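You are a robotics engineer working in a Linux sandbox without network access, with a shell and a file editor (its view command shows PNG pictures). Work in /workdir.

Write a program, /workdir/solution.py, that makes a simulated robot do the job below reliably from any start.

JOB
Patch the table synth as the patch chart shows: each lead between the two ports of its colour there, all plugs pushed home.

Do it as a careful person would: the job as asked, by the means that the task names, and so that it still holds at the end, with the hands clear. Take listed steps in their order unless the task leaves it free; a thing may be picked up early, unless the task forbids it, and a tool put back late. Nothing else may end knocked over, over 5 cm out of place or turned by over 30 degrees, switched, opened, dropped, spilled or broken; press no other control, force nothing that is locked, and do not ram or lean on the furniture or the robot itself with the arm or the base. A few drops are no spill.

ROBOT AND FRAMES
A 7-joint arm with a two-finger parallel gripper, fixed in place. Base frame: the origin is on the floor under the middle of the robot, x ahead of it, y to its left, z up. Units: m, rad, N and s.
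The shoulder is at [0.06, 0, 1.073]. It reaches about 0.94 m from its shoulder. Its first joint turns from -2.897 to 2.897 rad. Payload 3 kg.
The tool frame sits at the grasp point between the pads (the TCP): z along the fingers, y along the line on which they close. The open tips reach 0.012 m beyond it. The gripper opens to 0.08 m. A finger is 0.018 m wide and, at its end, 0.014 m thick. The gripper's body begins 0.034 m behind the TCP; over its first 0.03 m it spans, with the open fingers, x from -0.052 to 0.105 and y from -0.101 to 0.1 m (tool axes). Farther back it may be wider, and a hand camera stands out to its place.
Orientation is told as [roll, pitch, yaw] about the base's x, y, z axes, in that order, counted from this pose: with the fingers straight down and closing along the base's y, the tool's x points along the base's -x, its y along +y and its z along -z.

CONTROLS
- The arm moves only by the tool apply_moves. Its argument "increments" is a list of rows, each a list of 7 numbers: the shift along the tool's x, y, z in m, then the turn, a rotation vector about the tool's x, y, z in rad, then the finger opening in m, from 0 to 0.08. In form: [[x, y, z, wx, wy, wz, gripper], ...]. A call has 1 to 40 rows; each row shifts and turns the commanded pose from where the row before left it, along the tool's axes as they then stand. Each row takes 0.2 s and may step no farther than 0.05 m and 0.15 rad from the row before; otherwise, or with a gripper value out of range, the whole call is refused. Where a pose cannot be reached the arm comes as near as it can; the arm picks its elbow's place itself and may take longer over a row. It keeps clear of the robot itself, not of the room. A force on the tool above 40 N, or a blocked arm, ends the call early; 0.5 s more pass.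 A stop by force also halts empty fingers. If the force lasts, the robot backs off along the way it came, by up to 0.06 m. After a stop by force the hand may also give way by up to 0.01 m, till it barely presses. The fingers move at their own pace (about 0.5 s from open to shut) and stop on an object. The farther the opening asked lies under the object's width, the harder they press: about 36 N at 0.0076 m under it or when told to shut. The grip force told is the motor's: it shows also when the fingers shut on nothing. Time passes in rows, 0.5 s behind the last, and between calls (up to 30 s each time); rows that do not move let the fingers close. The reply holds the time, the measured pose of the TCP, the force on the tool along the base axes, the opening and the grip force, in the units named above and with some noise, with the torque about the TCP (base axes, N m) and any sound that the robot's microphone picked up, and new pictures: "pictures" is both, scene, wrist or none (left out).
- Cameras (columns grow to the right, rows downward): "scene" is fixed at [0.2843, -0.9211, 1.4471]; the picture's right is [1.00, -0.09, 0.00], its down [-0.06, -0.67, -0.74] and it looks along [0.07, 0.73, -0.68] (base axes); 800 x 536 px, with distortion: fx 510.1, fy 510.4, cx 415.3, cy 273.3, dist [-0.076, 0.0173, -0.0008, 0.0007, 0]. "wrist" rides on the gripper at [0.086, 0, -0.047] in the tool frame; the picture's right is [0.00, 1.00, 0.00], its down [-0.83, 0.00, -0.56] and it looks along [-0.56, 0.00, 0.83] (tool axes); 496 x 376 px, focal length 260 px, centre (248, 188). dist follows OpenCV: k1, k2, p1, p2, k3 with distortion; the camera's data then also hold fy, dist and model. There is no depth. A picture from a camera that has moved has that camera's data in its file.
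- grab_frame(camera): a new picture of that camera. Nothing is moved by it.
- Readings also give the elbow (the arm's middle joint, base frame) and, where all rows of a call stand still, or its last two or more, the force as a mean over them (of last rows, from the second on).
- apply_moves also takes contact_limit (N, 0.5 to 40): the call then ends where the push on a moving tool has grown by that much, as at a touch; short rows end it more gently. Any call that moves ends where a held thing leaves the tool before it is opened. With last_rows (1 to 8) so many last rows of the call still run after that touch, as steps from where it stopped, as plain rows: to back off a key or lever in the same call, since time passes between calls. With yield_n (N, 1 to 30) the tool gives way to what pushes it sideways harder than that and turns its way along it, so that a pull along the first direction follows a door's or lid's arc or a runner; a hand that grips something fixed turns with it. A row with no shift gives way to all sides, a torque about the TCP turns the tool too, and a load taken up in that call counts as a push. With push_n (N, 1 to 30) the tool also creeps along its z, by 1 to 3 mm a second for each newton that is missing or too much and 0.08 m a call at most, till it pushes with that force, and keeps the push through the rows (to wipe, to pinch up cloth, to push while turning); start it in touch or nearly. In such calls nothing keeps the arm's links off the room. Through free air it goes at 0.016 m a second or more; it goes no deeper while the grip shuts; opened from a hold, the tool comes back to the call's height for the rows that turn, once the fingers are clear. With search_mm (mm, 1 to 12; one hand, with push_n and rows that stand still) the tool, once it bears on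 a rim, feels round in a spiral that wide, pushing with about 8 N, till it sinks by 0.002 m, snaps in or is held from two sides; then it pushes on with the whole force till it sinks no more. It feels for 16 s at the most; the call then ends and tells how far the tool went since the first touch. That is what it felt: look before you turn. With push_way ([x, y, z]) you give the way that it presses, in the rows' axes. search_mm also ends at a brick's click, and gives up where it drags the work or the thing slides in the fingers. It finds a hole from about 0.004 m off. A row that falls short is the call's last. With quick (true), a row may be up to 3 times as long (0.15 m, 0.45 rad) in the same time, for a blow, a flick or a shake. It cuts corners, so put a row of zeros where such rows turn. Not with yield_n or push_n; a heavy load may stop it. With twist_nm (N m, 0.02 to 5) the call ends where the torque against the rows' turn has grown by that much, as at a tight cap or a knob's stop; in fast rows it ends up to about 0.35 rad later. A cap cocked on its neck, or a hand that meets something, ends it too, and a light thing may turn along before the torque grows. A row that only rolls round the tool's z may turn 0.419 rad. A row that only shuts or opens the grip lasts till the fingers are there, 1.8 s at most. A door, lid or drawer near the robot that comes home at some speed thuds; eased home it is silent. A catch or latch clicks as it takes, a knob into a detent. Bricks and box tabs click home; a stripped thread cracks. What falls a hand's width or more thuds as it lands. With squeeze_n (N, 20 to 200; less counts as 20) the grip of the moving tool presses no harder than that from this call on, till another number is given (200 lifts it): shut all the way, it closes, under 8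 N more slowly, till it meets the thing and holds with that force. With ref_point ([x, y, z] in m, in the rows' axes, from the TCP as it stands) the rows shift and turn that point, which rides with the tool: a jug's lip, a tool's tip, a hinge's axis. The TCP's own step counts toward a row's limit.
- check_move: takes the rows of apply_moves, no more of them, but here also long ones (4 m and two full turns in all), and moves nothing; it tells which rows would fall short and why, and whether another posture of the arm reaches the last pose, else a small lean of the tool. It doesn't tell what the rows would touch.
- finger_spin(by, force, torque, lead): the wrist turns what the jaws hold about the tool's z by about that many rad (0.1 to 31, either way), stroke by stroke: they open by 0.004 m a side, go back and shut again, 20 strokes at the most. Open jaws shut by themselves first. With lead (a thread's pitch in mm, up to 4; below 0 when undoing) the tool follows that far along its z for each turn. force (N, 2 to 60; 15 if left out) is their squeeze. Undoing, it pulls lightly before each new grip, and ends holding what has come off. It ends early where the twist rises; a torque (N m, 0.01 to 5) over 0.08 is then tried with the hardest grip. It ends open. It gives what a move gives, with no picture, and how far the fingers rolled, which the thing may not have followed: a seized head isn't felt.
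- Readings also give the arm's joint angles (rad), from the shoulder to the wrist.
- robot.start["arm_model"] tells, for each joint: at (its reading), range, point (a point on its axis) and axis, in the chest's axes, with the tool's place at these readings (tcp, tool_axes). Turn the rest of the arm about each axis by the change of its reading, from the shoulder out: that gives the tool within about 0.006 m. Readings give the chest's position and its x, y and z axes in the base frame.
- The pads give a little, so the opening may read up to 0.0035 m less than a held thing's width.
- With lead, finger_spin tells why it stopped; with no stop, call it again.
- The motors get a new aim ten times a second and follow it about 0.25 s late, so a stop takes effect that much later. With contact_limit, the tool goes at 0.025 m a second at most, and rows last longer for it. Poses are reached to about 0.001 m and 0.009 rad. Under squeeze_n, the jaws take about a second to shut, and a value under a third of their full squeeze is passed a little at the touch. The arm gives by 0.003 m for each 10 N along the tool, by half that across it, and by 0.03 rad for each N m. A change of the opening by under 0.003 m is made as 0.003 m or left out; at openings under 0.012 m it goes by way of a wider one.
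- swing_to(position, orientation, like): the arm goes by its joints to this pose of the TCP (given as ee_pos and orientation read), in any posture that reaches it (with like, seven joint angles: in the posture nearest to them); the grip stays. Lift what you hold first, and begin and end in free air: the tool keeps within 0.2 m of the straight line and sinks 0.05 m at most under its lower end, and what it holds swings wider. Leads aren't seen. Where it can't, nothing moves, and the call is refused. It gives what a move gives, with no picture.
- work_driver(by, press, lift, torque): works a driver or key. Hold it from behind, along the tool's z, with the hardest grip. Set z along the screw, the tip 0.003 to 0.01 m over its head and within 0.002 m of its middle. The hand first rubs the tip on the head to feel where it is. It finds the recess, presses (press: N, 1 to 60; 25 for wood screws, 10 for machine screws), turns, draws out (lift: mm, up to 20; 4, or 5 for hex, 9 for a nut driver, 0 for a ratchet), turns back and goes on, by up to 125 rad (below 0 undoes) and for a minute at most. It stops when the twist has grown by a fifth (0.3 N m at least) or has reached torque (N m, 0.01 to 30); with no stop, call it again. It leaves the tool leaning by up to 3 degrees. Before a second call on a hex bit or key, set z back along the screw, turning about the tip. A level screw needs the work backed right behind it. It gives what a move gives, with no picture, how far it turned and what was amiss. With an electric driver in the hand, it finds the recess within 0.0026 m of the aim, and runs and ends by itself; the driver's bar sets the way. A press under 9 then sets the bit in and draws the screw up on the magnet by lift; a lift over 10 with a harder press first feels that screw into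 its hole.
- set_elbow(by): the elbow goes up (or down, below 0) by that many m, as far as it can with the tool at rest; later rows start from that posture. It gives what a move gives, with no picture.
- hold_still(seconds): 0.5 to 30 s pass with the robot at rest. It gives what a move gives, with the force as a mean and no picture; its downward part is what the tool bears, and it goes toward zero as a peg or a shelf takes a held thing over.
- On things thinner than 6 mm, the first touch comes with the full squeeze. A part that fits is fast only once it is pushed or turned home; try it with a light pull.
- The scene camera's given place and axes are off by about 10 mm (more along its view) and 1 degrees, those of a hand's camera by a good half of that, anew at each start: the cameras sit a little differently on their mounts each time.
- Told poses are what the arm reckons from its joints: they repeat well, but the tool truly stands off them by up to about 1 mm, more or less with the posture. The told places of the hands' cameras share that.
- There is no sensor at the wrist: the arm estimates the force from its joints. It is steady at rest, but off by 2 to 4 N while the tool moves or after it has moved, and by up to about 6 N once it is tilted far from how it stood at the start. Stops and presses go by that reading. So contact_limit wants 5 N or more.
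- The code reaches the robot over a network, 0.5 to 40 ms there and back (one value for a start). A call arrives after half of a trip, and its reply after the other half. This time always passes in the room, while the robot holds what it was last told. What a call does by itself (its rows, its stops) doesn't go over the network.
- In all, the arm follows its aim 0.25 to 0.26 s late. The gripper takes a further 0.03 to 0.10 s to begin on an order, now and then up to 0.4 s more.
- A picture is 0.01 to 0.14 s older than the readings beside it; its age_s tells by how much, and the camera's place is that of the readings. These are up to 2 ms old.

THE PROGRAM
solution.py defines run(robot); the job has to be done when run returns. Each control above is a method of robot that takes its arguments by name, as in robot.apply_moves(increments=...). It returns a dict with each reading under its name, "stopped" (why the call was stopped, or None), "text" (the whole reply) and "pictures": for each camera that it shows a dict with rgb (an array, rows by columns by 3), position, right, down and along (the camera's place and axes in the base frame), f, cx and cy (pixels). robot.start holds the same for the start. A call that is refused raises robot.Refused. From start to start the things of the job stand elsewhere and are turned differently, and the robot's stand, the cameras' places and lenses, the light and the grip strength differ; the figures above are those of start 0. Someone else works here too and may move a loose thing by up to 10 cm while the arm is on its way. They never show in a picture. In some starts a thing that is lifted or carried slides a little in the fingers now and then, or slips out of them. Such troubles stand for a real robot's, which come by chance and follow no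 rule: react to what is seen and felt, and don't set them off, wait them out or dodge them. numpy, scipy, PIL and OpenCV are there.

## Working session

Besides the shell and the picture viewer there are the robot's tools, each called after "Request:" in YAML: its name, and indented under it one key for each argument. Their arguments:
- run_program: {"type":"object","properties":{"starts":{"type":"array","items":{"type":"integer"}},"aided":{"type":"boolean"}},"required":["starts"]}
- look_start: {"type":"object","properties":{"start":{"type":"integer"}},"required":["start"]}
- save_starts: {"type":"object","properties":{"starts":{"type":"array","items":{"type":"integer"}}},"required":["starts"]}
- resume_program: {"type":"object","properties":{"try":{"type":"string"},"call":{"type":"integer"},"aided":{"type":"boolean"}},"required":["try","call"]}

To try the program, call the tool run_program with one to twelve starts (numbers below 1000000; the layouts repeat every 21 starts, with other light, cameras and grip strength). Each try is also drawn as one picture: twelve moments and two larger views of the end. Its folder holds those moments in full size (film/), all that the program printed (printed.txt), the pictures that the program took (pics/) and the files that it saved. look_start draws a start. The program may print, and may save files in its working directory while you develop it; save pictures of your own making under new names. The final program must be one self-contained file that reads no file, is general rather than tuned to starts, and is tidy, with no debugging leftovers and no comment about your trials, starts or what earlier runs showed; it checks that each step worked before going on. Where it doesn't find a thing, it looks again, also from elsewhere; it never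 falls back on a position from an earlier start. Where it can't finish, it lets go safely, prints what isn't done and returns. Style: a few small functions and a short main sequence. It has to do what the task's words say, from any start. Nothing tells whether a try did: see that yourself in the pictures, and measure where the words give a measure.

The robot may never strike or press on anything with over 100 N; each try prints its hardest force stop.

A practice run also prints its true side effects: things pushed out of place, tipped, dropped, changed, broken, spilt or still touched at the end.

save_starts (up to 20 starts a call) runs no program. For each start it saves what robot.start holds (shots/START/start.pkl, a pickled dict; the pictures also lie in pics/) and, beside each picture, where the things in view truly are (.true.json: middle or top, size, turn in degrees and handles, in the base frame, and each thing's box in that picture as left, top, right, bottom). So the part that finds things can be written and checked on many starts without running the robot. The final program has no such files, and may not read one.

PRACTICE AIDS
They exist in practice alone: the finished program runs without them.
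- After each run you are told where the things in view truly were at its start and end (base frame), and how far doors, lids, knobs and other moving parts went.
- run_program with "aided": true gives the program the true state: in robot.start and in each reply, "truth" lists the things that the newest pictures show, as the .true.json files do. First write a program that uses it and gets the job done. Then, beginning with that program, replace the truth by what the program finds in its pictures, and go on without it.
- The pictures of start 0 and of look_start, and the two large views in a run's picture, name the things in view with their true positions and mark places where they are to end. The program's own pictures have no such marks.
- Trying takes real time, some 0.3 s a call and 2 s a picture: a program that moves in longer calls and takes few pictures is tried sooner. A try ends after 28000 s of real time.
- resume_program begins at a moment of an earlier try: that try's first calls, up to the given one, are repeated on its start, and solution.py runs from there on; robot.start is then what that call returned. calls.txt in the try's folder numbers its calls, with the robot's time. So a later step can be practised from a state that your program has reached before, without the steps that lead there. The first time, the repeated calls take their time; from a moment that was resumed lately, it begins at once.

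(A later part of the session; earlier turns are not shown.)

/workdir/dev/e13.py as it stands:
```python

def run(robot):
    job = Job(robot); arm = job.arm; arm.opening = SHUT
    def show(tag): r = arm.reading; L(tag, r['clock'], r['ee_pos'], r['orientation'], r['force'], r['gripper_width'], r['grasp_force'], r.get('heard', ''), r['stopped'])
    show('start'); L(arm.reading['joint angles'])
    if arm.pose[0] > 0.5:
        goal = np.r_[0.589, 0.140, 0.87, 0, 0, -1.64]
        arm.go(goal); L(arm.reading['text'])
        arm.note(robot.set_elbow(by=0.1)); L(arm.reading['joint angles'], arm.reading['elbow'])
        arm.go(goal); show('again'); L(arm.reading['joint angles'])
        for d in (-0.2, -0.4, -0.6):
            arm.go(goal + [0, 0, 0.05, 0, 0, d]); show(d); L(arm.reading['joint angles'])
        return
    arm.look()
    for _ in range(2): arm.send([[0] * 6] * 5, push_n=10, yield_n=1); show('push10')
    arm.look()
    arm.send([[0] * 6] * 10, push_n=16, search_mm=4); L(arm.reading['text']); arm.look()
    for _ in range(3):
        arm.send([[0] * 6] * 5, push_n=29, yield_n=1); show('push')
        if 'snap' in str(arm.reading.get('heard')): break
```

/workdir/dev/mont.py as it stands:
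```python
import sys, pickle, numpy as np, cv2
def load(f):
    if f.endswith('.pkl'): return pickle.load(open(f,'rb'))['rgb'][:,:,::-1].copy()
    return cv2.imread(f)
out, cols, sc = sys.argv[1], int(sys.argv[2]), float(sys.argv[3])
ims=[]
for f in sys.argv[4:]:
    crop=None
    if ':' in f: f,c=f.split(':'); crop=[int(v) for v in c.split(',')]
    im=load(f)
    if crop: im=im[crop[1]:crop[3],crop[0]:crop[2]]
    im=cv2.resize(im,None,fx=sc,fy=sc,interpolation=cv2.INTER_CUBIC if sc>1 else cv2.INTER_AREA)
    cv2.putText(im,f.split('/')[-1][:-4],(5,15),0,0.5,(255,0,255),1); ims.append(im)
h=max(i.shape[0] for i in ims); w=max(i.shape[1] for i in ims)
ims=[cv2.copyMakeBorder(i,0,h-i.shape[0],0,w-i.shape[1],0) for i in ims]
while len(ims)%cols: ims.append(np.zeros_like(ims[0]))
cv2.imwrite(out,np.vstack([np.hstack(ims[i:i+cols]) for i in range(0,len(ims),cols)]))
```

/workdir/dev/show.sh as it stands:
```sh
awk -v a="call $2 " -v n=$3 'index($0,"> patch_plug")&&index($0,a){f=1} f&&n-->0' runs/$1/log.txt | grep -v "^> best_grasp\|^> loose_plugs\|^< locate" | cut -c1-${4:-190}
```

```bash
cd /workdir && bash dev/show.sh 027_start60 408 95 170 | tail -68 | cut -c1-150; grep -h -A1 "snap" runs/027_start*/log.txt | grep -v snap | grep " {} " | sed 's/.*F \[//; s/\].*//' | awk -F, '{print $3}' | sort -n | tr '\n' ' '
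```

```text
   435 {'contact_limit': 6} [0.433, -0.3088, 0.8349] [-0.002, -0.003, -1.326] F [1.0, 0.3, 3.0] 0.0129  stopped in row 5: the force on the tool change
  pic 079_measure_tip
  pic 080_measure_tip
< find_pin [1.0246, 0.0001, 0.0653] cpu 0.0
< measure_tip [-0.0042  0.      0.0615] cpu 0.3
> enter [[5, 1], [-0.0042  0.      0.0615], -1.3250, -0.0284] call 440 t 843.6 q [0.199, 0.408, -0.806, 2.395, 0.592, 0.534, 0.234]
   442 {'contact_limit': 6} [0.4441, -0.3051, 0.8227] [0.0, -0.032, -1.325] F [0.6, -0.8, -2.0] 0.0129  stopped in row 7: the force on the tool change
< enter True cpu 0.0
> push_home [[5, 1], [-0.0042  0.      0.0615]] call 442 t 846.4 q [0.171, 0.44, -0.756, 2.405, 0.644, 0.468, 0.206]
   443 {'push_n': 14, 'yield_n': 3} [0.4445, -0.3046, 0.8177] [0.002, -0.033, -1.325] F [0.4, 0.3, 9.0] 0.0129  None
   444 {'push_n': 29, 'yield_n': 3} [0.4445, -0.3041, 0.8116] [0.0, -0.039, -1.325] F [0.8, 2.6, 21.0] 0.0129  None
   445 {'push_n': 29, 'yield_n': 3} [0.4446, -0.304, 0.8071] [0.0, -0.04, -1.325] F [-1.1, -0.1, 27.9] 0.0129  None
   446 {'push_n': 29, 'yield_n': 3} [0.4445, -0.304, 0.807] [0.002, -0.042, -1.325] F [1.1, -1.1, 28.2] 0.0129  None
   447 {'push_n': 29, 'yield_n': 3} [0.4445, -0.3041, 0.8066] [0.002, -0.042, -1.325] F [2.1, -0.7, 28.0] 0.0129  None
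   448 {} [0.4446, -0.304, 0.805] [0.0, -0.042, -1.326] F [-0.1, 0.4, 31.4] 0.0133  None
   449 {'push_n': 29, 'yield_n': 3} [0.4445, -0.304, 0.805] [0.002, -0.042, -1.326] F [2.6, -0.9, 30.2] 0.0133  None
   450 {} [0.4445, -0.304, 0.8049] [0.001, -0.044, -1.326] F [1.5, 0.3, 35.6] 0.0133  None
   451 {'push_n': 29, 'yield_n': 3} [0.4444, -0.3039, 0.8049] [0.001, -0.044, -1.326] F [3.4, -1.0, 27.6] 0.0133  None
   452 {} [0.4444, -0.3039, 0.8049] [0.001, -0.044, -1.326] F [1.5, 0.3, 35.8] 0.0133  None
   453 {'push_n': 29, 'yield_n': 3} [0.4444, -0.3039, 0.8049] [0.001, -0.044, -1.326] F [3.2, -1.0, 27.7] 0.0133  None
   454 {} [0.4444, -0.3039, 0.8049] [0.001, -0.044, -1.326] F [1.6, 0.4, 35.7] 0.0133  None
   455 {} [0.4438, -0.303, 0.805] [-0.002, -0.037, -1.325] F [4.9, -4.6, 6.3] 0.0129  None
> pull_out [[5, 1], [-0.0042  0.      0.0615]] call 455 t 863.3 q [0.124, 0.48, -0.689, 2.398, 0.698, 0.428, 0.173]
   456 {'push_n': 14, 'yield_n': 3} [0.4421, -0.3028, 0.8064] [-0.012, -0.017, -1.327] F [-0.6, -1.0, -14.6] 0.0129  None
   457 {'push_n': 14, 'yield_n': 3} [0.4422, -0.3029, 0.807] [-0.01, -0.019, -1.326] F [0.6, -1.0, -13.4] 0.0129  None
   458 {'push_n': 18, 'yield_n': 3} [0.4422, -0.303, 0.8089] [-0.01, -0.019, -1.326] F [2.6, -2.4, -15.9] 0.0129  None
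   459 {'push_n': 18, 'yield_n': 3} [0.442, -0.3028, 0.811] [-0.01, -0.019, -1.326] F [2.0, -1.8, -16.8] 0.0129  None
   460 {'push_n': 22, 'yield_n': 3} [0.4422, -0.3021, 0.8169] [-0.009, -0.019, -1.325] F [-0.5, 1.3, -17.8] 0.0129  None
   461 {'push_n': 22, 'yield_n': 3} [0.4423, -0.301, 0.8207] [-0.01, -0.019, -1.325] F [-1.2, 0.6, -17.3] 0.0129  None
   462 {'push_n': 26, 'yield_n': 3} [0.4425, -0.2984, 0.8308] [-0.01, -0.014, -1.328] F [3.5, -0.8, -18.1] 0.0129  None
   463 {'push_n': 26, 'yield_n': 3} [0.4412, -0.2957, 0.8539] [-0.011, -0.012, -1.328] F [1.5, 1.8, -21.1] 0.0129  None
> push_home [[5, 1], [-0.0042  0.      0.0615]] call 463 t 875.5 q [0.276, 0.339, -0.873, 2.442, 0.494, 0.529, 0.326]
   464 {'push_n': 14, 'yield_n': 3} [0.4423, -0.2973, 0.856] [-0.007, -0.02, -1.33] F [2.5, -2.4, -1.0] 0.0129  None
   465 {'push_n': 14} [0.4436, -0.3043, 0.8626] [-0.016, 0.068, -1.33] F [2.3, -1.3, 0.7] 0.0129  None
   466 {'push_n': 14, 'yield_n': 3} [0.4441, -0.3044, 0.8479] [-0.016, 0.068, -1.33] F [2.2, -2.0, 3.7] 0.0129  None
   467 {'push_n': 14, 'yield_n': 3} [0.4442, -0.3048, 0.8364] [-0.016, 0.068, -1.33] F [1.6, -2.3, 2.1] 0.0129  None
   468 {'push_n': 14, 'yield_n': 3} [0.4443, -0.3049, 0.8254] [-0.016, 0.066, -1.33] F [-0.1, -2.4, 2.8] 0.0129  None
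   469 {'push_n': 14, 'yield_n': 3} [0.4444, -0.3051, 0.8252] [-0.012, 0.068, -1.33] F [-0.1, -0.7, 12.3] 0.0129  None
   470 {'push_n': 14} [0.4438, -0.3039, 0.8234] [-0.007, -0.108, -1.335] F [6.2, -18.2, 15.7] 0.0129  None
   471 {'push_n': 14, 'yield_n': 3} [0.4441, -0.3042, 0.8234] [-0.013, -0.103, -1.332] F [2.2, -3.1, 14.5] 0.0129  None
   472 {'push_n': 14} [0.4456, -0.3114, 0.8153] [-0.011, 0.167, -1.325] F [-5.3, 7.0, 17.5] 0.0129  None
   473 {'push_n': 29, 'yield_n': 3} [0.445, -0.3109, 0.8103] [-0.005, 0.159, -1.325] F [0.5, -0.1, 21.7] 0.0129  None
   474 {'push_n': 29, 'yield_n': 3} [0.4451, -0.3107, 0.8067] [-0.003, 0.159, -1.323] F [-0.8, 0.4, 29.0] 0.0129  None
   475 {'push_n': 29, 'yield_n': 3} [0.445, -0.3107, 0.8066] [-0.002, 0.157, -1.323] F [1.8, -1.2, 27.9] 0.0129  None
   476 {'push_n': 29, 'yield_n': 3} [0.445, -0.3107, 0.8065] [-0.002, 0.157, -1.323] F [1.9, -1.2, 28.3] 0.0129  None
   477 {} [0.445, -0.3107, 0.8063] [-0.003, 0.157, -1.323] F [-0.1, 0.7, 35.8] 0.0129  None
   478 {'push_n': 29, 'yield_n': 3} [0.445, -0.3106, 0.8062] [-0.004, 0.154, -1.323] F [0.8, -2.5, 30.8] 0.0129  None
   479 {} [0.445, -0.3106, 0.806] [-0.004, 0.156, -1.323] F [-0.5, -1.5, 35.6] 0.0129  None
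   480 {'push_n': 29, 'yield_n': 3} [0.445, -0.3106, 0.806] [-0.004, 0.154, -1.323] F [1.4, -3.3, 27.9] 0.0129  None
   481 {} [0.445, -0.3106, 0.806] [-0.004, 0.156, -1.323] F [-0.7, -1.4, 36.3] 0.0129  None
   482 {} [0.4445, -0.31, 0.8064] [-0.003, 0.157, -1.323] F [5.3, -7.0, 7.5] 0.0129  None
> patch_plug [orange] call 484 t 909.0 q [0.131, 0.302, -0.826, 2.304, 0.428, 0.819, 0.312]
> pick [orange] call 484 t 909.0 q [0.131, 0.302, -0.826, 2.304, 0.428, 0.819, 0.312]
> locate [orange] call 484 t 909.0 q [0.131, 0.302, -0.826, 2.304, 0.428, 0.819, 0.312]
  pic 081_locate
  pic 082_locate
< loose_plugs [[0.8854, [0.3394 0.1161 0.7354 4.8891 0.    ]], [0.8584, [0.3043 0.1089 0.7354 4.904  0.    ]]] cpu 1.5
< best_grasp [[0.3387 0.1201 0.7442 0.     0.35   1.7475], 0.0230, [0.3394 0.1161 0.7354 4.8891 0.    ], [[-0.003   0.      0.0083], [0.9394 0.     0.
  pic 083_pick
  pic 084_pick
< loose_plugs [[0.7940, [0.304  0.1112 0.7354 4.9271 0.    ]], [0.7788, [0.3393 0.1186 0.7354 4.9225 0.    ]]] cpu 1.7
< best_grasp [[0.3385 0.1225 0.7442 0.     0.35   1.7809], 0.0230, [0.3393 0.1186 0.7354 4.9225 0.    ], [[-0.003   0.      0.0083], [ 0.9394 -0.     
> take [[0.3385 0.1225 0.7442 0.     0.35   1.7809]] call 494 t 923.2 q [0.799, -0.009, -0.342, 2.866, -0.761, 0.504, -0.576]
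   497 {'contact_limit': 7} [0.338, 0.1222, 0.745] [-0.002, 0.351, 1.78] F [0.9, -2.5, 6.4] 0.0228  None
   498 {'squeeze_n': 20} [0.3379, 0.1223, 0.745] [-0.002, 0.351, 1.78] F [1.4, -3.6, 7.1] 0.0129  None
< pick [[-0.003   0.      0.0083], [ 0.9394 -0.      0.3429]] cpu 3.8
> stand_up [[-0.003   0.      0.0083], [ 0.9394 -0.      0.3429]] call 499 t 935.1 q [0.838, 0.159, -0.398, 2.85, -0.906, 0.36, -0.452]
   501 {'contact_limit': 8} [0.3174, -0.0009, 0.7891] [-0.002, -0.045, 1.818] F [1.1, -1.7, 1.0] 0.0129 thud None
 -14.3  -14.2  -12.8  -10.2  -9.5  -8.9  -8.6  -7.7  -6.4  -5.3  -5.1  0.7  1.8  3.3  3.7  4.7  5.1  5.2  5.2  5.3  5.3  5.5  5.5  5.6  5.6  5.6  5.8  5.9  5.9  5.9  6.0  6.2  6.3  6.3  6.3  6.4  6.5  6.5  6.9  6.9  7.2  7.4  7.6  7.6  7.7  7.9  7.9  8.3  9.2  10.0  10.1 
```

```bash
cd /workdir && python3 dev/mont.py v/a.png 3 1 runs/027_start60/080_measure_tip.pkl runs/027_start60/081_locate.pkl runs/027_start60/085_measure_tip.pkl runs/027_start60/109_check_ports.pkl runs/027_start60/110_check_ports.pkl runs/027_start60/111_end.pkl; ls runs/027_start60 | grep -v pkl
```

```text
calls.txt
film
film.png
log.txt
pics
printed.txt
solution.py
summary.txt
```

View /workdir/v/a.png

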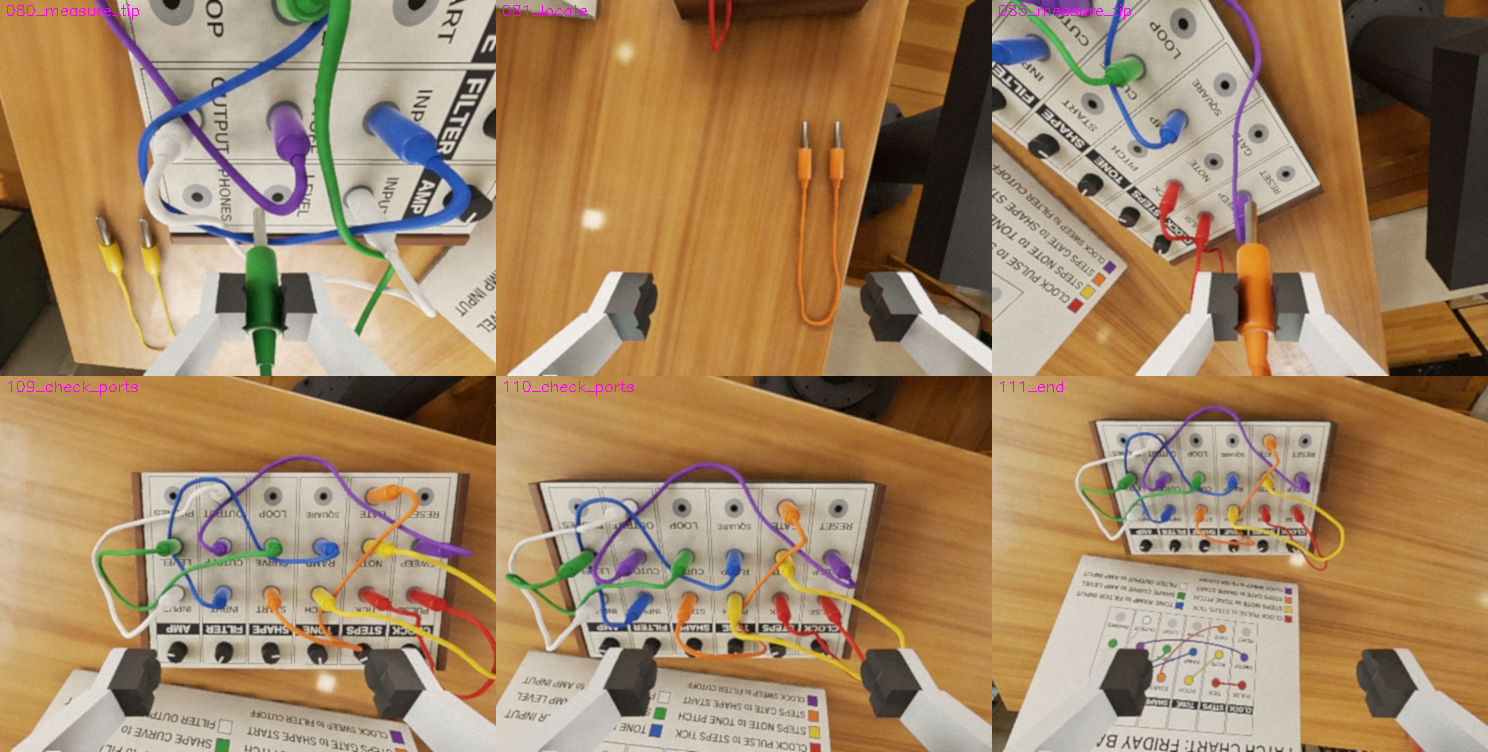

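```bash
cd /workdir && grep -n "passed its limit" runs/027_start58/log.txt | cut -c1-200; bash dev/show.sh 027_start58 506 75 210 | sed -n 8,75p
```

```text
194:   184 {'push_n': 29, 'yield_n': 3} [0.5307, 0.1027, 0.8011] [0.004, -0.009, -0.817] F [-1.8, -0.4, -0.3] 0.0135 snap stopped in row 3: the force on the tool passed its limit at 40 N (the readi
562:   560 {'push_n': 29, 'yield_n': 3} [0.3326, 0.1795, 0.7869] [0.0, -0.061, 1.784] F [-0.3, -0.4, 2.5] 0.0128  stopped in row 5: the force on the tool passed its limit at 85 N (the readi
  pic 104_pick
  pic 105_pick
< loose_plugs [[0.8862, [0.201  0.3626 0.7354 5.3852 0.    ]], [0.8789, [0.1723 0.3414 0.7354 5.3855 0.    ]]] cpu 1.5
< best_grasp [[0.1985 0.3658 0.7442 0.     0.35   2.2436], 0.0230, [0.201  0.3626 0.7354 5.3852 0.    ], [[-0.003   0.      0.0083], [0.9394 0.     0.3429]]] cpu 0.2
> take [[0.1985 0.3658 0.7442 0.     0.35   2.2436]] call 516 t 968.8 q [1.988, 0.218, -0.675, 2.604, -0.253, 0.6, -0.695]
< pick [[-0.003   0.      0.0083], [0.9394 0.     0.3429]] cpu 3.4
> stand_up [[-0.003   0.      0.0083], [0.9394 0.     0.3429]] call 521 t 980.4 q [1.932, 0.353, -0.597, 2.595, -0.164, 0.476, -0.742]
  reach 525 apply_moves [2.238, -0.866, -1.731, 2.822, -1.449, 0.845, -0.513] out of reach, approached as far as the arm can: row 15 (row 15: the arm would meet the robot's body; short by 0.004 m and 0.0 rad)
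  reach 526 apply_moves [2.244, -0.862, -1.726, 2.822, -1.443, 0.848, -0.504] out of reach, approached as far as the arm can: row 2 (row 2: the arm would meet the robot's body; short by 0.007 m and 0.0 rad)
< stand_up [-0.0059  0.      0.0593] cpu 0.2
> lay_out [orange] call 527 t 995.5 q [2.244, -0.86, -1.726, 2.822, -1.443, 0.848, -0.504]
  landing (1, 2) [0.2814 0.4132 0.7284]
  reach 528 apply_moves [2.244, -0.862, -1.726, 2.822, -1.443, 0.848, -0.504] out of reach, approached as far as the arm can: row 1 (row 1: the arm would meet the robot's body; short by 0.029 m and 0.0 rad)
< lay_out [1, 2] cpu 0.1
> measure_tip [[1, 2], [-0.0059  0.      0.0593], 1.7800] call 531 t 1012.9 q [1.775, -1.091, -1.328, 2.822, -1.19, 1.192, -0.339]
  pic 106_measure_tip
   truth in hand orange plug [ 0.0008 -0.0003  0.0219] 22
   535 {'contact_limit': 6} [0.3464, 0.1711, 0.8297] [-0.003, 0.004, 1.782] F [0.2, 1.3, -0.2] 0.013  stopped in row 7: the force on the tool changed by as much as was asked; th
  pic 107_measure_tip
   truth in hand orange plug [0.0015 0.0002 0.0212] 23
  pic 108_measure_tip
   truth in hand orange plug [ 0.0011 -0.0002  0.0214] 23
< find_pin [0.7826, 0.0001, 0.0685] cpu 0.0
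< measure_tip [0.0026 0.0001 0.0563] cpu 0.4
> enter [[1, 2], [0.0026 0.0001 0.0563], 1.7800, -0.1500] call 540 t 1026.1 q [1.874, -0.22, -1.506, 2.909, -0.742, 0.326, -0.695]
   544 {'contact_limit': 6} [0.3348, 0.1682, 0.8308] [0.002, -0.148, 1.785] F [-0.1, 1.0, -0.9] 0.013  stopped in row 3: the force on the tool changed by as much as was asked; th
   545 {'push_n': 10, 'yield_n': 3} [0.3352, 0.17, 0.8289] [0.005, -0.15, 1.782] F [-3.3, 1.8, 14.4] 0.0131  None
   548 {'contact_limit': 6} [0.335, 0.1709, 0.8293] [-0.004, -0.155, 1.776] F [0.1, 0.5, -0.4] 0.0131  stopped in row 4: the force on the tool changed by as much as was asked; th
   549 {'push_n': 10, 'yield_n': 3} [0.3348, 0.1724, 0.828] [0.002, -0.15, 1.775] F [-1.7, 1.3, 11.7] 0.013  None
   552 {'contact_limit': 6} [0.3354, 0.1662, 0.8273] [0.002, -0.152, 1.784] F [0.4, 0.8, -1.3] 0.0131  stopped in row 4: the force on the tool changed by as much as was asked; th
   553 {'push_n': 10, 'yield_n': 3} [0.3351, 0.1687, 0.8254] [-0.002, -0.153, 1.784] F [-1.1, 3.4, 10.8] 0.013  None
< enter True cpu 0.1
> push_home [[1, 2], [0.0026 0.0001 0.0563]] call 553 t 1041.0 q [1.951, -0.293, -1.723, 2.937, -0.724, 0.206, -0.85]
   554 {'push_n': 14, 'yield_n': 3} [0.3347, 0.1694, 0.8249] [-0.002, -0.153, 1.786] F [-0.7, 4.1, 9.8] 0.013  None
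   555 {'push_n': 14} [0.3339, 0.1742, 0.8213] [0.0, -0.072, 1.78] F [-2.2, 3.9, 8.9] 0.013  None
   556 {'push_n': 14, 'yield_n': 3} [0.3337, 0.1759, 0.8189] [-0.002, -0.07, 1.78] F [-1.8, 5.0, 11.2] 0.013  None
   557 {'push_n': 14, 'yield_n': 3} [0.3329, 0.1772, 0.8159] [-0.004, -0.066, 1.78] F [-2.8, 4.8, 10.0] 0.013  None
   558 {'push_n': 14, 'yield_n': 3} [0.3325, 0.1781, 0.8119] [-0.005, -0.066, 1.782] F [-0.5, 4.7, 9.2] 0.0129  None
   559 {'push_n': 29, 'yield_n': 3} [0.3321, 0.1791, 0.7957] [-0.005, -0.065, 1.782] F [-0.2, 3.1, 4.0] 0.0129  None
   560 {'push_n': 29, 'yield_n': 3} [0.3326, 0.1795, 0.7869] [0.0, -0.061, 1.784] F [-0.3, -0.4, 2.5] 0.0128  stopped in row 5: the force on the tool passed its limit at 85 N (the readi
> pull_out [[1, 2], [0.0026 0.0001 0.0563]] call 561 t 1052.4 q [2.726, -0.283, -2.44, 2.845, -0.997, 0.141, -0.525]
   562 {'push_n': 14, 'yield_n': 3} [0.3327, 0.1798, 0.8034] [0.002, -0.061, 1.782] F [0.1, 0.0, -2.2] 0.0128  None
   563 {'push_n': 14, 'yield_n': 3} [0.3326, 0.1793, 0.8144] [0.002, -0.061, 1.782] F [0.9, -0.3, -1.9] 0.0128  None
   564 {'push_n': 18, 'yield_n': 3} [0.3326, 0.1795, 0.8307] [0.002, -0.063, 1.782] F [-0.4, 0.0, -2.8] 0.0128  None
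< pull_out True cpu 0.0
> measure_tip [[1, 2], [-0.0059  0.      0.0593], 1.7800] call 564 t 1056.9 q [1.911, -0.229, -1.562, 2.923, -0.668, 0.271, -0.782]
  pic 109_measure_tip
   truth in hand orange plug [ 0.0101 -0.0004  0.0049] 92
! measure_tip: a plug does not stand in the fingers
! patch_plug: a plug does not stand in the fingers
orange a plug does not stand in the fingers
> recover [orange] call 568 t 1063.9 q [2.388, -0.157, -2.019, 2.883, -0.627, 0.239, -0.805]
> put_down [orange] call 568 t 1063.9 q [2.388, -0.157, -2.019, 2.883, -0.627, 0.239, -0.805]
  landing (1, 1) [0.3323 0.4491 0.7284]
  pic 110_recover
> check_ports [] call 583 t 1117.0 q [1.065, -0.087, -0.588, 2.361, -0.162, 1.239, -0.178]
  pic 111_check_ports
  pic 112_check_ports
> find_leads [[orange, yellow]] call 587 t 1120.4 q [1.121, -0.337, -0.628, 2.676, -0.286, 0.962, -0.017]
  pic 113_find_leads
  pic 114_find_leads
< loose_plugs [[0.8688, [0.3459 0.4623 0.7354 6.1131 0.    ]], [0.8615, [0.2053 0.4024 0.7354 4.6645 0.    ]]] cpu 1.5
```

```bash
cd /workdir && bash dev/show.sh 027_start58 958 38 250 | sed -n 2,38p | cut -c1-230;  bash dev/show.sh 027_start57 186 60 250 | grep -i "reach\|^> " | cut -c1-230 | head -24
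```

```text
> pick [yellow] call 958 t 1835.9 q [1.347, -0.412, -0.86, 2.667, -0.414, 0.997, 0.079]
> locate [yellow] call 958 t 1835.9 q [1.347, -0.412, -0.86, 2.667, -0.414, 0.997, 0.079]
  pic 213_locate
  pic 214_locate
< loose_plugs [[0.8691, [0.5547 0.0052 0.736  3.7882 0.    ]], [0.7351, [ 0.7013 -0.0096  0.736   5.7237  0.    ]]] cpu 1.4
< best_grasp [[ 0.6979 -0.0075  0.7449  0.      0.35    2.5821], 0.0230, [ 0.7013 -0.0096  0.736   5.7237  0.    ], [[-0.003   0.      0.0083], [ 0.9394 -0.      0.3429]]] cpu 0.2
  pic 215_pick
  pic 216_pick
< loose_plugs [[0.8692, [ 0.7009 -0.0101  0.736   5.7129  0.    ]]] cpu 1.1
< best_grasp [[ 0.6976 -0.0079  0.7449  0.      0.35    2.5713], 0.0230, [ 0.7009 -0.0101  0.736   5.7129  0.    ], [[-0.003   0.      0.0083], [ 0.9394 -0.      0.3429]]] cpu 0.2
> take [[ 0.6976 -0.0079  0.7449  0.      0.35    2.5713]] call 968 t 1849.4 q [0.428, 0.616, -0.408, 2.082, 0.091, 0.202, -2.553]
< pick [[-0.003   0.      0.0083], [ 0.9394 -0.      0.3429]] cpu 3.0
> stand_up [[-0.003   0.      0.0083], [ 0.9394 -0.      0.3429]] call 973 t 1860.6 q [0.389, 0.707, -0.367, 2.049, 0.101, 0.148, -2.532]
< stand_up [-0.0059  0.      0.0593] cpu 0.2
> lay_out [yellow] call 982 t 1883.9 q [1.166, 0.621, -0.963, 2.178, 0.794, 0.747, 0.487]
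  landing (1, 1) [0.2702 0.4311 0.729 ]
  reach 984 apply_moves [2.529, 0.848, -2.0, 1.604, 0.792, 1.869, -1.344] out of reach, approached as far as the arm can: row 2 (row 2: the arm would meet the robot's body; short by 0.017 m and 0.0 rad)
  reach 985 apply_moves [2.531, 0.85, -2.0, 1.609, 0.792, 1.868, -1.344] out of reach, approached as far as the arm can: row 1 (row 1: the arm would meet the robot's body; short by 0.005 m and 0.0 rad)
  reach 986 apply_moves [2.536, 0.852, -2.002, 1.616, 0.792, 1.864, -1.347] out of reach, approached as far as the arm can: row 1 (row 1: the arm would meet the robot's body; short by 0.018 m and 0.0 rad)
< lay_out [1, 1] cpu 0.1
> measure_tip [[1, 1], [-0.0059  0.      0.0593], 1.9830] call 986 t 1894.8 q [2.536, 0.852, -2.002, 1.616, 0.792, 1.864, -1.347]
  reach 987 apply_moves [2.534, 0.852, -2.002, 1.616, 0.792, 1.864, -1.347] out of reach, approached as far as the arm can: row 2 (row 2: the arm would meet the robot's body; short by 0.023 m and 0.0 rad)
! measure_tip: the arm falls short of a pose
! patch_plug: the arm falls short of a pose
yellow the arm falls short of a pose
> recover [yellow] call 987 t 1895.8 q [2.534, 0.852, -2.002, 1.616, 0.792, 1.864, -1.347]
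> put_down [yellow] call 987 t 1895.8 q [2.534, 0.852, -2.002, 1.616, 0.792, 1.864, -1.347]
  landing (1, 1) [0.3328 0.4493 0.729 ]
  reach 988 apply_moves [2.534, 0.852, -2.002, 1.616, 0.792, 1.864, -1.347] out of reach, approached as far as the arm can: row 1 (row 1: the arm would meet the robot's body; short by 0.004 m and 0.0 rad)
  reach 989 apply_moves [2.534, 0.852, -2.002, 1.616, 0.792, 1.864, -1.347] out of reach, approached as far as the arm can: row 1 (row 1: the arm would meet the robot's body; short by 0.005 m and 0.0 rad)
  reach 990 apply_moves [2.534, 0.852, -2.002, 1.616, 0.792, 1.864, -1.347] out of reach, approached as far as the arm can: row 1 (row 1: the arm would meet the robot's body; short by 0.005 m and 0.0 rad)
  reach 991 apply_moves [2.534, 0.852, -2.002, 1.616, 0.792, 1.864, -1.347] out of reach, approached as far as the arm can: row 1 (row 1: the arm would meet the robot's body; short by 0.005 m and 0.0 rad)
> patch_plug [orange] call 186 t 368.4 q [0.689, -0.108, -1.251, 2.709, -0.236, 0.471, -1.735]
  reach 188 swing_to [0.26, -0.012, -0.775, 1.864, -0.009, 1.285, -0.775] ]
> pick [orange] call 188 t 373.9 q [0.26, -0.012, -0.775, 1.864, -0.009, 1.285, -0.775]
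> locate [orange] call 188 t 373.9 q [0.26, -0.012, -0.775, 1.864, -0.009, 1.285, -0.775]
> take [[0.3373 0.1379 0.7446 0.     0.35   1.6339]] call 198 t 386.5 q [0.663, -0.007, -0.147, 2.857, -0.646, 0.545, -0.52]
> stand_up [[-0.003  -0.      0.0083], [ 0.9394 -0.      0.3429]] call 203 t 398.8 q [0.651, 0.164, -0.155, 2.815, -0.77, 0.431, -0.393]
> lay_out [orange] call 209 t 414.9 q [0.721, -0.246, -0.716, 3.019, -0.483, 0.342, -0.892]
> measure_tip [[1, 2], [-0.0059  0.      0.0593], 0.7750] call 212 t 428.9 q [0.442, -0.435, -0.618, 2.915, -0.424, 0.632, -0.557]
  reach 221 apply_moves [0.693, -0.311, -1.155, 3.033, -0.897, 0.365, -0.365] out of reach, approached as far as the arm can: row 5 (row 5: the arm would meet the robot's body; short by 0.007 m and 0.0 rad)
> enter [[1, 2], [-0.0059  0.0009  0.0612], 0.7750, 0.0004] call 221 t 439.2 q [0.693, -0.311, -1.155, 3.033, -0.897, 0.365, -0.365]
> push_home [[1, 2], [-0.0059  0.0009  0.0612]] call 224 t 443.0 q [0.862, -0.182, -1.241, 3.018, -0.747, 0.262, -0.415]
  reach 226 apply_moves [1.082, -0.077, -1.393, 3.032, -0.515, 0.148, -0.572] out of reach, approached as far as the arm can: row 2 (row 2: the arm would meet the robot's body; short by 0.0 m and 0.0 rad)
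  reach 227 apply_moves [1.169, -0.086, -1.496, 3.026, -0.572, 0.152, -0.532] out of reach, approached as far as the arm can: row 1 (row 1: the arm would meet the robot's body; short by 0.0 m and 0.0 rad)
  reach 228 apply_moves [1.171, -0.086, -1.497, 3.026, -0.571, 0.15, -0.534] out of reach, approached as far as the arm can: row 1 (row 1: the arm would meet the robot's body; short by 0.0 m and 0.0 rad)
  reach 230 apply_moves [1.173, -0.084, -1.499, 3.026, -0.571, 0.15, -0.536] out of reach, approached as far as the arm can: row 1 (row 1: the arm would meet the robot's body; short by 0.0 m and 0.0 rad)
  reach 232 apply_moves [1.175, -0.084, -1.499, 3.026, -0.569, 0.148, -0.536] out of reach, approached as far as the arm can: row 1 (row 1: the arm would meet the robot's body; short by 0.0 m and 0.0 rad)
> pull_out [[1, 2], [-0.0059  0.0009  0.0612]] call 234 t 451.8 q [1.012, -0.129, -1.379, 3.019, -0.712, 0.201, -0.435]
> measure_tip [[1, 2], [-0.0059  0.      0.0593], 0.7750] call 236 t 454.9 q [0.721, -0.365, -1.152, 3.018, -0.909, 0.426, -0.318]
```

```bash
cd /workdir && python3 dev/mont.py v/a.png 3 1 runs/027_start58/131_locate.pkl runs/027_start58/140_tow.pkl runs/027_start58/150_locate.pkl runs/027_start58/173_locate.pkl runs/027_start58/192_locate.pkl runs/027_start58/213_locate.pkl
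```

```text
(no output)
```

View /workdir/v/a.png

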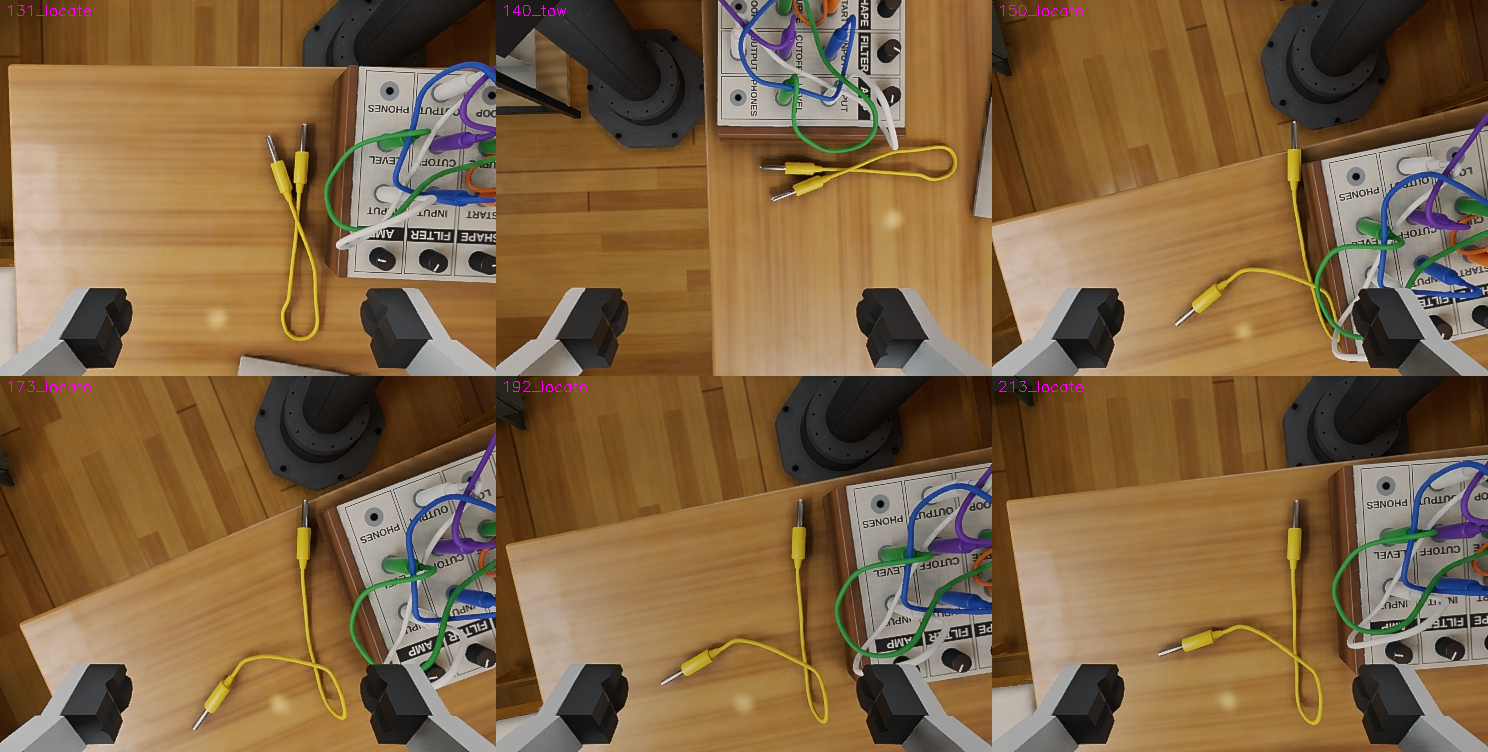

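```bash
cd /workdir && awk '/call 754 t/{f=1} /call 958 t/{f=0} f' runs/027_start58/log.txt | grep "loose_plugs \[\[\|short\|^! best\|< best\|landing\|> take\|pic .*locate" | grep -v "^> loose" | cut -c1-200 | head -40; cat dev/t20.py | head -20
```

```text
< loose_plugs [[0.8782, [ 0.4818 -0.0154  0.7354  3.6855  0.    ]], [0.7635, [ 0.6536 -0.02    0.7354  5.9482  0.    ]]] cpu 1.5
  pic 150_locate
  pic 151_locate
< loose_plugs [[0.7879, [ 0.4806 -0.0169  0.7354  3.6985  0.    ]]] cpu 1.4
! best_grasp: there is no room for the fingers
< loose_plugs [[0.8672, [ 0.4815 -0.0155  0.736   3.6665  0.    ]], [0.7450, [ 0.6534 -0.0204  0.736   5.9452  0.    ]]] cpu 1.3
< best_grasp [[0.6037 0.004  0.7425 0.     0.     2.2404], 0.0140, 0.1104] cpu 0.3
> take [[0.6037 0.004  0.7425 0.     0.     2.2404], 0.0050] call 790 t 1501.6 q [0.7, -0.361, -0.707, 2.616, -0.15, 0.908, 0.963]
  landing (4, 1) [0.6965 0.0159 0.729 ]
< loose_plugs [[0.8573, [ 0.5091 -0.0114  0.736   3.5253  0.    ]], [0.7458, [ 0.6994 -0.0333  0.736   6.0657  0.    ]]] cpu 1.2
  pic 173_locate
  pic 174_locate
< loose_plugs [[0.9268, [ 0.5084 -0.0115  0.736   3.5217  0.    ]]] cpu 1.7
! best_grasp: there is no room for the fingers
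< loose_plugs [[0.8652, [ 0.5097 -0.0106  0.736   3.518   0.    ]], [0.7503, [ 0.6998 -0.0329  0.736   6.0592  0.    ]]] cpu 1.4
< best_grasp [[ 0.6406 -0.005   0.7425  0.      0.      2.0827], 0.0140, 0.1205] cpu 0.4
> take [[ 0.6406 -0.005   0.7425  0.      0.      2.0827], 0.0050] call 855 t 1630.6 q [0.885, -0.302, -0.874, 2.534, -0.147, 0.901, 0.96]
  landing (4, 1) [0.6969 0.0161 0.729 ]
< loose_plugs [[0.8276, [ 0.5334 -0.0035  0.736   3.7226  0.    ]], [0.7572, [ 0.7023 -0.022   0.736   5.8398  0.    ]]] cpu 1.4
  pic 192_locate
  pic 193_locate
< loose_plugs [[0.8843, [ 0.5322 -0.0042  0.736   3.7162  0.    ]]] cpu 1.5
! best_grasp: there is no room for the fingers
< loose_plugs [[0.8351, [ 0.5334 -0.0032  0.736   3.7249  0.    ]], [0.7599, [ 0.7021 -0.0219  0.736   5.8468  0.    ]]] cpu 1.0
< best_grasp [[0.6482 0.02   0.7425 0.     0.     1.9016], 0.0140, 0.1232] cpu 0.4
> take [[0.6482 0.02   0.7425 0.     0.     1.9016], 0.0050] call 919 t 1752.2 q [1.15, -0.272, -1.115, 2.45, -0.161, 0.92, 0.993]
  landing (4, 1) [0.702  0.0314 0.729 ]
< loose_plugs [[0.7946, [0.5559 0.006  0.736  3.8098 0.    ]], [0.7638, [ 0.7015 -0.0094  0.736   5.7302  0.    ]]] cpu 1.6
import sys,glob,pickle,re; sys.path.insert(0,'/workdir/dev')
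from t7 import *
num=lambda s:[float(x) for x in re.findall(r'-?\d+\.\d*(?:e-?\d+)?',s)]
def takes(pattern):
    for d in sorted(glob.glob(pattern)):
        pics=[]; cur=None
        for l in open(d+'/log.txt'):
            if l.startswith('  pic'): pics.append(d+'/'+l.split()[1]+'.pkl')
            elif l.startswith('< best_grasp'): bg=num(l)
            elif l.startswith('> take') and pics[-1].endswith('pick.pkl'): cur=dict(pics=pics[-2:],pose=np.array(bg[:6]),op=bg[6],plug=np.array(bg[7:12]),stop=0)
            elif cur and 'contact_limit' in l and 'stopped' in l: cur['stop']=num(l)[2]-cur['pose'][2]
            elif cur and (l.startswith('< pick') or l.startswith('! pick')): yield cur; cur=None
def grey(view,white,size):
    _,s,b=tint(smooth(view.rgb,0.6),white)
    return ramp(cv2.morphologyEx(s,cv2.MORPH_BLACKHAT,np.ones((size,size),np.uint8)),0.12,0.3)*ramp(s,0.5,0.3)
if __name__=='__main__':
  for t in takes('runs/02[35]_*'):
    j,V,ps=load(*t['pics']); pose,op=t['pose'],t['op']
    old=j.clutter(V)(pose,op)
    tips = np.array(list(product(np.linspace(-0.009, 0.009, 7), both(*op / 2 + np.linspace(0.001, 0.015, 7)), [0.005])))
```

```bash
cd /workdir && grep -ln "set_elbow" -r src_v* dev runs/*/solution.py | head; grep -h "swing_to" -B1 runs/027_start6[01]/log.txt | grep -v "^--" | sed 's/.*q \[/from [/' | cut -c1-100 | head -30; cat dev/mkres.py dev/b1.py; cat build.sh
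```

```text
dev/e13.py
dev/e10.py
runs/017_start0/solution.py
runs/017_start14/solution.py
runs/017_start17/solution.py
runs/017_start6/solution.py
runs/020_start5/solution.py
runs/021_start9/solution.py
from [0.698, 0.169, -1.244, 2.602, 0.244, 0.428, 0.436]
  reach 66 swing_to [1.604, 0.01, -2.218, 1.862, 0.012, 1.286, -0.794] ]
from [2.005, 0.49, -2.0, 2.901, 0.782, 0.586, 0.6]
  reach 107 swing_to [1.88, 0.003, -2.096, 1.859, 0.009, 1.286, -0.789] ]
from [1.007, 0.079, -1.676, 2.648, 0.162, 0.508, 0.447]
  reach 152 swing_to [1.58, 0.003, -2.278, 1.861, 0.005, 1.285, -0.782] ]
from [1.578, -0.393, -2.196, 2.314, -0.599, 0.651, 1.162]
  reach 193 swing_to [-0.387, 0.002, -0.211, 1.854, -0.002, 1.293, -0.78] ]
from [-1.751, -1.112, 1.435, 2.817, 1.346, 1.292, -2.639]
  reach 529 swing_to [-0.538, -0.002, 0.068, 1.861, -0.005, 1.288, -0.777] ]
from [0.667, 0.124, -0.92, 2.546, 0.178, 0.52, -2.033]
  reach 67 swing_to [0.503, -0.009, -0.78, 1.864, -0.009, 1.285, -0.775] ]
from [0.97, 0.215, -1.073, 2.559, 0.269, 0.478, 1.257]
  reach 112 swing_to [0.002, 0.0, -0.169, 1.855, -0.003, 1.288, -0.78] ]
from [0.616, -0.286, -1.019, 2.834, -0.515, 0.52, -1.093]
  reach 243 swing_to [0.482, -0.012, -0.77, 1.868, -0.009, 1.283, -0.775] ]
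from [0.717, 0.281, -1.121, 2.522, 0.353, 0.517, 1.147]
  reach 288 swing_to [-0.332, -0.01, -0.145, 1.871, -0.005, 1.279, -0.773] ]
from [1.461, 0.264, -1.983, 2.796, 0.464, 0.457, 0.428]
  reach 416 swing_to [1.566, 0.012, -2.213, 1.866, 0.01, 1.281, -0.789] ]
from [1.316, -0.356, -2.014, 2.403, -0.518, 0.656, 1.539]
  reach 458 swing_to [-0.492, -0.01, -0.161, 1.868, -0.01, 1.279, -0.771] ]
from [-0.4, 0.798, -0.974, 1.384, 0.894, 1.805, 0.433]
  reach 610 swing_to [-0.119, -0.012, -0.812, 1.866, -0.014, 1.281, -0.761] ]
# mkres.py PKL BODYFILE -> dev/xr.py : restores the job's state from a picture's record and runs body(job)
import sys,pickle,numpy as np
p=pickle.load(open(sys.argv[1],'rb')); T=lambda a: 'np.array(%r)'%np.asarray(a).tolist()
open('dev/xr.py','w').write(f'''

def run(robot):
    job = Job(robot)
    job.panel = level({T(p['panel'][0])}, {float(p['panel'][1])!r}); job.chart = Frame({T(p['chart'][0])}, {T(p['chart'][1])})
    job.white = {T(p['white'])}; job.seated = {list(p['seated'])!r}; job.arm.mount = {T(p['mount'])}
    job.patch = {{'red':[(0,0),(1,0)],'yellow':[(1,1),(2,0)],'orange':[(1,2),(3,0)],'purple':[(0,1),(4,1)],'blue':[(2,1),(4,0)],'green':[(3,1),(5,1)],'white':[(4,2),(5,0)]}}
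    job.loose = {{c: [] for c in job.patch}}; job.lanes = np.array([[-0.08, 0.25, 0], [0.17, 0.25, 0], [-0.08, -0.25, 0], [0.17, -0.25, 0]])
    body(job)

'''+open(sys.argv[2]).read())
def body(job):
    arm = job.arm; arm.opening = SHUT; _S['colour'] = 'green'
    port, tip, yaw, expected = (3, 1), np.array([-0.0063, -0.0004, 0.0616]), -0.8590, np.array([-0.0059, 0, 0.0593])
    job.sweep(port, tip, yaw, 0.011); arm.look()
    job.enter(port, tip, yaw, 0.0067); arm.look()
    job.push_home(port, tip); arm.look()
    if not arm.snapped:
        job.pull_out(tip); arm.look()
        for radius in (0.018, 0.024):
            tip = job.measure_tip(port, expected, yaw)
            job.sweep(port, tip, yaw, radius); arm.look()
            if job.enter(port, tip, yaw, np.clip((expected[0] - tip[0]) / tip[2], -0.15, 0.15)):
                arm.look(); job.push_home(port, tip); arm.look()
                if arm.snapped: break
                job.pull_out(tip)
    if arm.snapped:
        L('PULL TEST'); out = job.pull_out(tip); arm.look()
        if out: job.plug_in(port, expected)
        else: job.seated.append(port); job.let_go()
    arm.pops = 1
    job.verify(); job.overview()
#!/bin/bash
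# build.sh [clean|extra files]
cd /workdir
cat src/a_geo.py src/b_see.py src/c_plug.py src/d_arm.py src/e_job.py > sol.py
if [ "$1" = clean ]; then cp sol.py solution.py; else cat sol.py "$@" src/z_dbg.py > solution.py; fi
python3 -c "import ast;ast.parse(open('solution.py').read())"
```

```bash
cd /workdir && grep -n -B3 -A6 "set_elbow" dev/e13.py | head -50; grep -n -B6 -A3 "set_elbow" runs/021_start9/solution.py | head -60; grep -h -i "elbow" runs/021_start9/log.txt runs/020_start5/log.txt | cut -c1-220| head -20
```

```text
6-    if arm.pose[0] > 0.5:
7-        goal = np.r_[0.589, 0.140, 0.87, 0, 0, -1.64]
8-        arm.go(goal); L(arm.reading['text'])
9:        arm.note(robot.set_elbow(by=0.1)); L(arm.reading['joint angles'], arm.reading['elbow'])
10-        arm.go(goal); show('again'); L(arm.reading['joint angles'])
11-        for d in (-0.2, -0.4, -0.6):
12-            arm.go(goal + [0, 0, 0.05, 0, 0, d]); show(d); L(arm.reading['joint angles'])
13-        return
14-    arm.look()
15-    for _ in range(2): arm.send([[0] * 6] * 5, push_n=10, yield_n=1); show('push10')
851-    job = Job(robot); arm = job.arm; arm.opening = SHUT
852-    def show(tag): r = arm.reading; L(tag, r['clock'], r['ee_pos'], r['orientation'], r['force'], r['gripper_width'], r['grasp_force'], r.get('heard', ''), r['stopped'])
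853-    show('start'); L(arm.reading['joint angles'])
854-    if arm.pose[0] > 0.5:
855-        goal = np.r_[0.589, 0.140, 0.87, 0, 0, -1.64]
856-        arm.go(goal); L(arm.reading['text'])
857:        arm.note(robot.set_elbow(by=0.1)); L(arm.reading['joint angles'], arm.reading['elbow'])
858-        arm.go(goal); show('again'); L(arm.reading['joint angles'])
859-        for d in (-0.2, -0.4, -0.6):
860-            arm.go(goal + [0, 0, 0.05, 0, 0, d]); show(d); L(arm.reading['joint angles'])
elbow: [0.2361, -0.0091, 1.3479]
elbow: [0.188, 0.131, 1.343]
```

```bash
cd /workdir && cat runs/021_start9/log.txt | cut -c1-260 | head -30; cat dev/e10.py | head -30; grep -n -A12 "set_elbow" runs/017_start0/solution.py | head -40; ls dev
```

```text
start 205.6 [0.5901, 0.1498, 0.9026] [0.0, 0.012, -1.64] [-1.6, 1.1, -0.4] 0.0127 30.6  None
[2.857, -0.297, -2.585, 2.213, -0.227, 0.682, 2.07]
clock: 206.3
ee_pos: [0.589, 0.1422, 0.8814]
orientation: [-0.005, 0.017, -1.63]
force: [-1.1, 1.4, 0.3]
moment: [-0.16, -0.11, -0.05]
gripper_width: 0.0127
grasp_force: 30.8
joint angles: [2.845, -0.339, -2.594, 2.227, -0.262, 0.639, 2.07]
elbow: [0.2361, -0.0091, 1.3479]
out of reach, approached as far as the arm can: row 1 (row 1: joint 1, 7 at its end (1 is at the shoulder); short by 0.012 m and 0.017 rad)
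joints allow a turn about the tool's z of: [0.0, -6.283]
chest position: [0.0001, 0.0, 1.0731]
chest axes: [[1.0, 0.0, 0.0], [0.0, 1.0, 0.0], [0.0, 0.0, 1.0]]
[2.845, -0.339, -2.594, 2.227, -0.262, 0.641, 2.07] [0.2361, -0.0091, 1.3479]
again 207.8 [0.5893, 0.1399, 0.8787] [-0.005, 0.017, -1.632] [-1.1, 1.3, -0.2] 0.0127 30.6  None
[2.843, -0.346, -2.595, 2.227, -0.269, 0.634, 2.07]
-0.2 208.6 [0.5893, 0.1388, 0.884] [-0.01, 0.014, -1.656] [-1.8, 1.1, 0.3] 0.0127 30.8  None
[2.84, -0.333, -2.592, 2.224, -0.258, 0.651, 2.086]
-0.4 209.3 [0.5882, 0.1378, 0.8869] [-0.009, 0.026, -1.674] [-0.9, 1.3, -0.8] 0.0127 30.5  None
[2.826, -0.323, -2.583, 2.232, -0.236, 0.646, 2.084]
-0.6 210.0 [0.5882, 0.1364, 0.8889] [-0.014, 0.033, -1.691] [1.1, 1.5, 0.2] 0.0127 30.6  None
[2.855, -0.311, -2.615, 2.234, -0.197, 0.649, 2.068]
  pic 001_end

def run(robot):
    job = Job(robot); arm = job.arm
    th = robot.start['truth']
    plugs = [np.array(t['centre']) for t in th if t['name'] == 'orange plug']
    lead = [np.array(t['centre']) for t in th if t['name'] == 'orange lead'][0]
    az = bearing((plugs[0] + plugs[1]) / 2 - lead)
    p = max(plugs, key=lambda p: length(p[:2] - [0.06, 0])) - 0.012 * heading(az)
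    L('plug', p, 'radius', length(p[:2] - [0.06, 0]), 'az', az)
    def table():
        L('joints', arm.reading['joint angles'], 'elbow', arm.reading['elbow'])
        for roll in (0, 0.12, -0.12):
            out = []
            for pitch in (0, 0.35, 0.6, 0.8):
                pose = placing(np.zeros(3), p + 0.005 * UP, az + np.pi, pitch, roll)
                rows = [[*map(float, r), 0.03] for r in arm.rows([raised(pose, 0.2), pose], 0.3, 0.8)]
                o = robot.r.check_move(increments=rows)
                s = str(o.get('would fall short', 'ok'))
                out.append(s[s.rfind('short by'):][:17] + ('*' if 'another' in s else '') if s != 'ok' else s)
            L(' roll', roll, out)
    arm.go(np.r_[arm.pose[:2], 1.12, 0, 0, arm.pose[5]])
    arm.go(looking(heading(0.1) * 0.47 + 0.775 * UP, 0.45, 0.1, 0.5))
    pose = placing(np.zeros(3), p + 0.005 * UP, az + np.pi, 0.35, 0)
    arm.go(raised(pose, 0.22)); L(arm.pose - pose); table()
    for by in (-0.03, -0.05, -0.05, 0.2):
        try:
            o = arm.note(robot.set_elbow(by=by)); L('set_elbow', by, o['text'][:200]); table()
        except robot.Refused as e: L('refused', e)
    for h in (0.1, 0.05):
        try:
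797:            o = arm.note(robot.set_elbow(by=by)); L('set_elbow', by, o['text'][:200]); table()
798-        except robot.Refused as e: L('refused', e)
799-    for h in (0.1, 0.05):
800-        try:
801-            o = arm.note(robot.swing_to(position=list(raised(pose, h)[:3]), orientation=list(pose[3:]))); L('swing', h, o['text'][:200], arm.pose - pose); table()
802-        except robot.Refused as e: L('refused', e)
803-
804-
805-# ======== practice logging
806-import pickle as _pk, time as _tm, io as _io, contextlib as _cl
807-np.set_printoptions(precision=4, suppress=True, linewidth=200)
808-_log = open('log.txt', 'w'); _S = {'n': 0, 'job': None, 'tag': '', 'calls': 0, 'sum': []}
809-def L(*a): print(*a, file=_log, flush=True)
b1.py
base.py
brief.py
e1.py
e10.py
e11.py
e12.py
e13.py
e2.py
e3.py
e4.py
e5.py
e6.py
e7.py
e8.py
e9.py
ed.py
lay.py
meas.py
mkres.py
mont.py
p1.py
p2.py
show.sh
t1.py
t10.py
t11.py
t12.py
t13.py
t14.py
t15.py
t16.py
t17.py
t18.py
t19.py
t2.py
t20.py
t21.py
t3.py
t4.py
t5.py
t6.py
t7.py
t8.py
t9.py
x1.py
x2.py
xr.py
```

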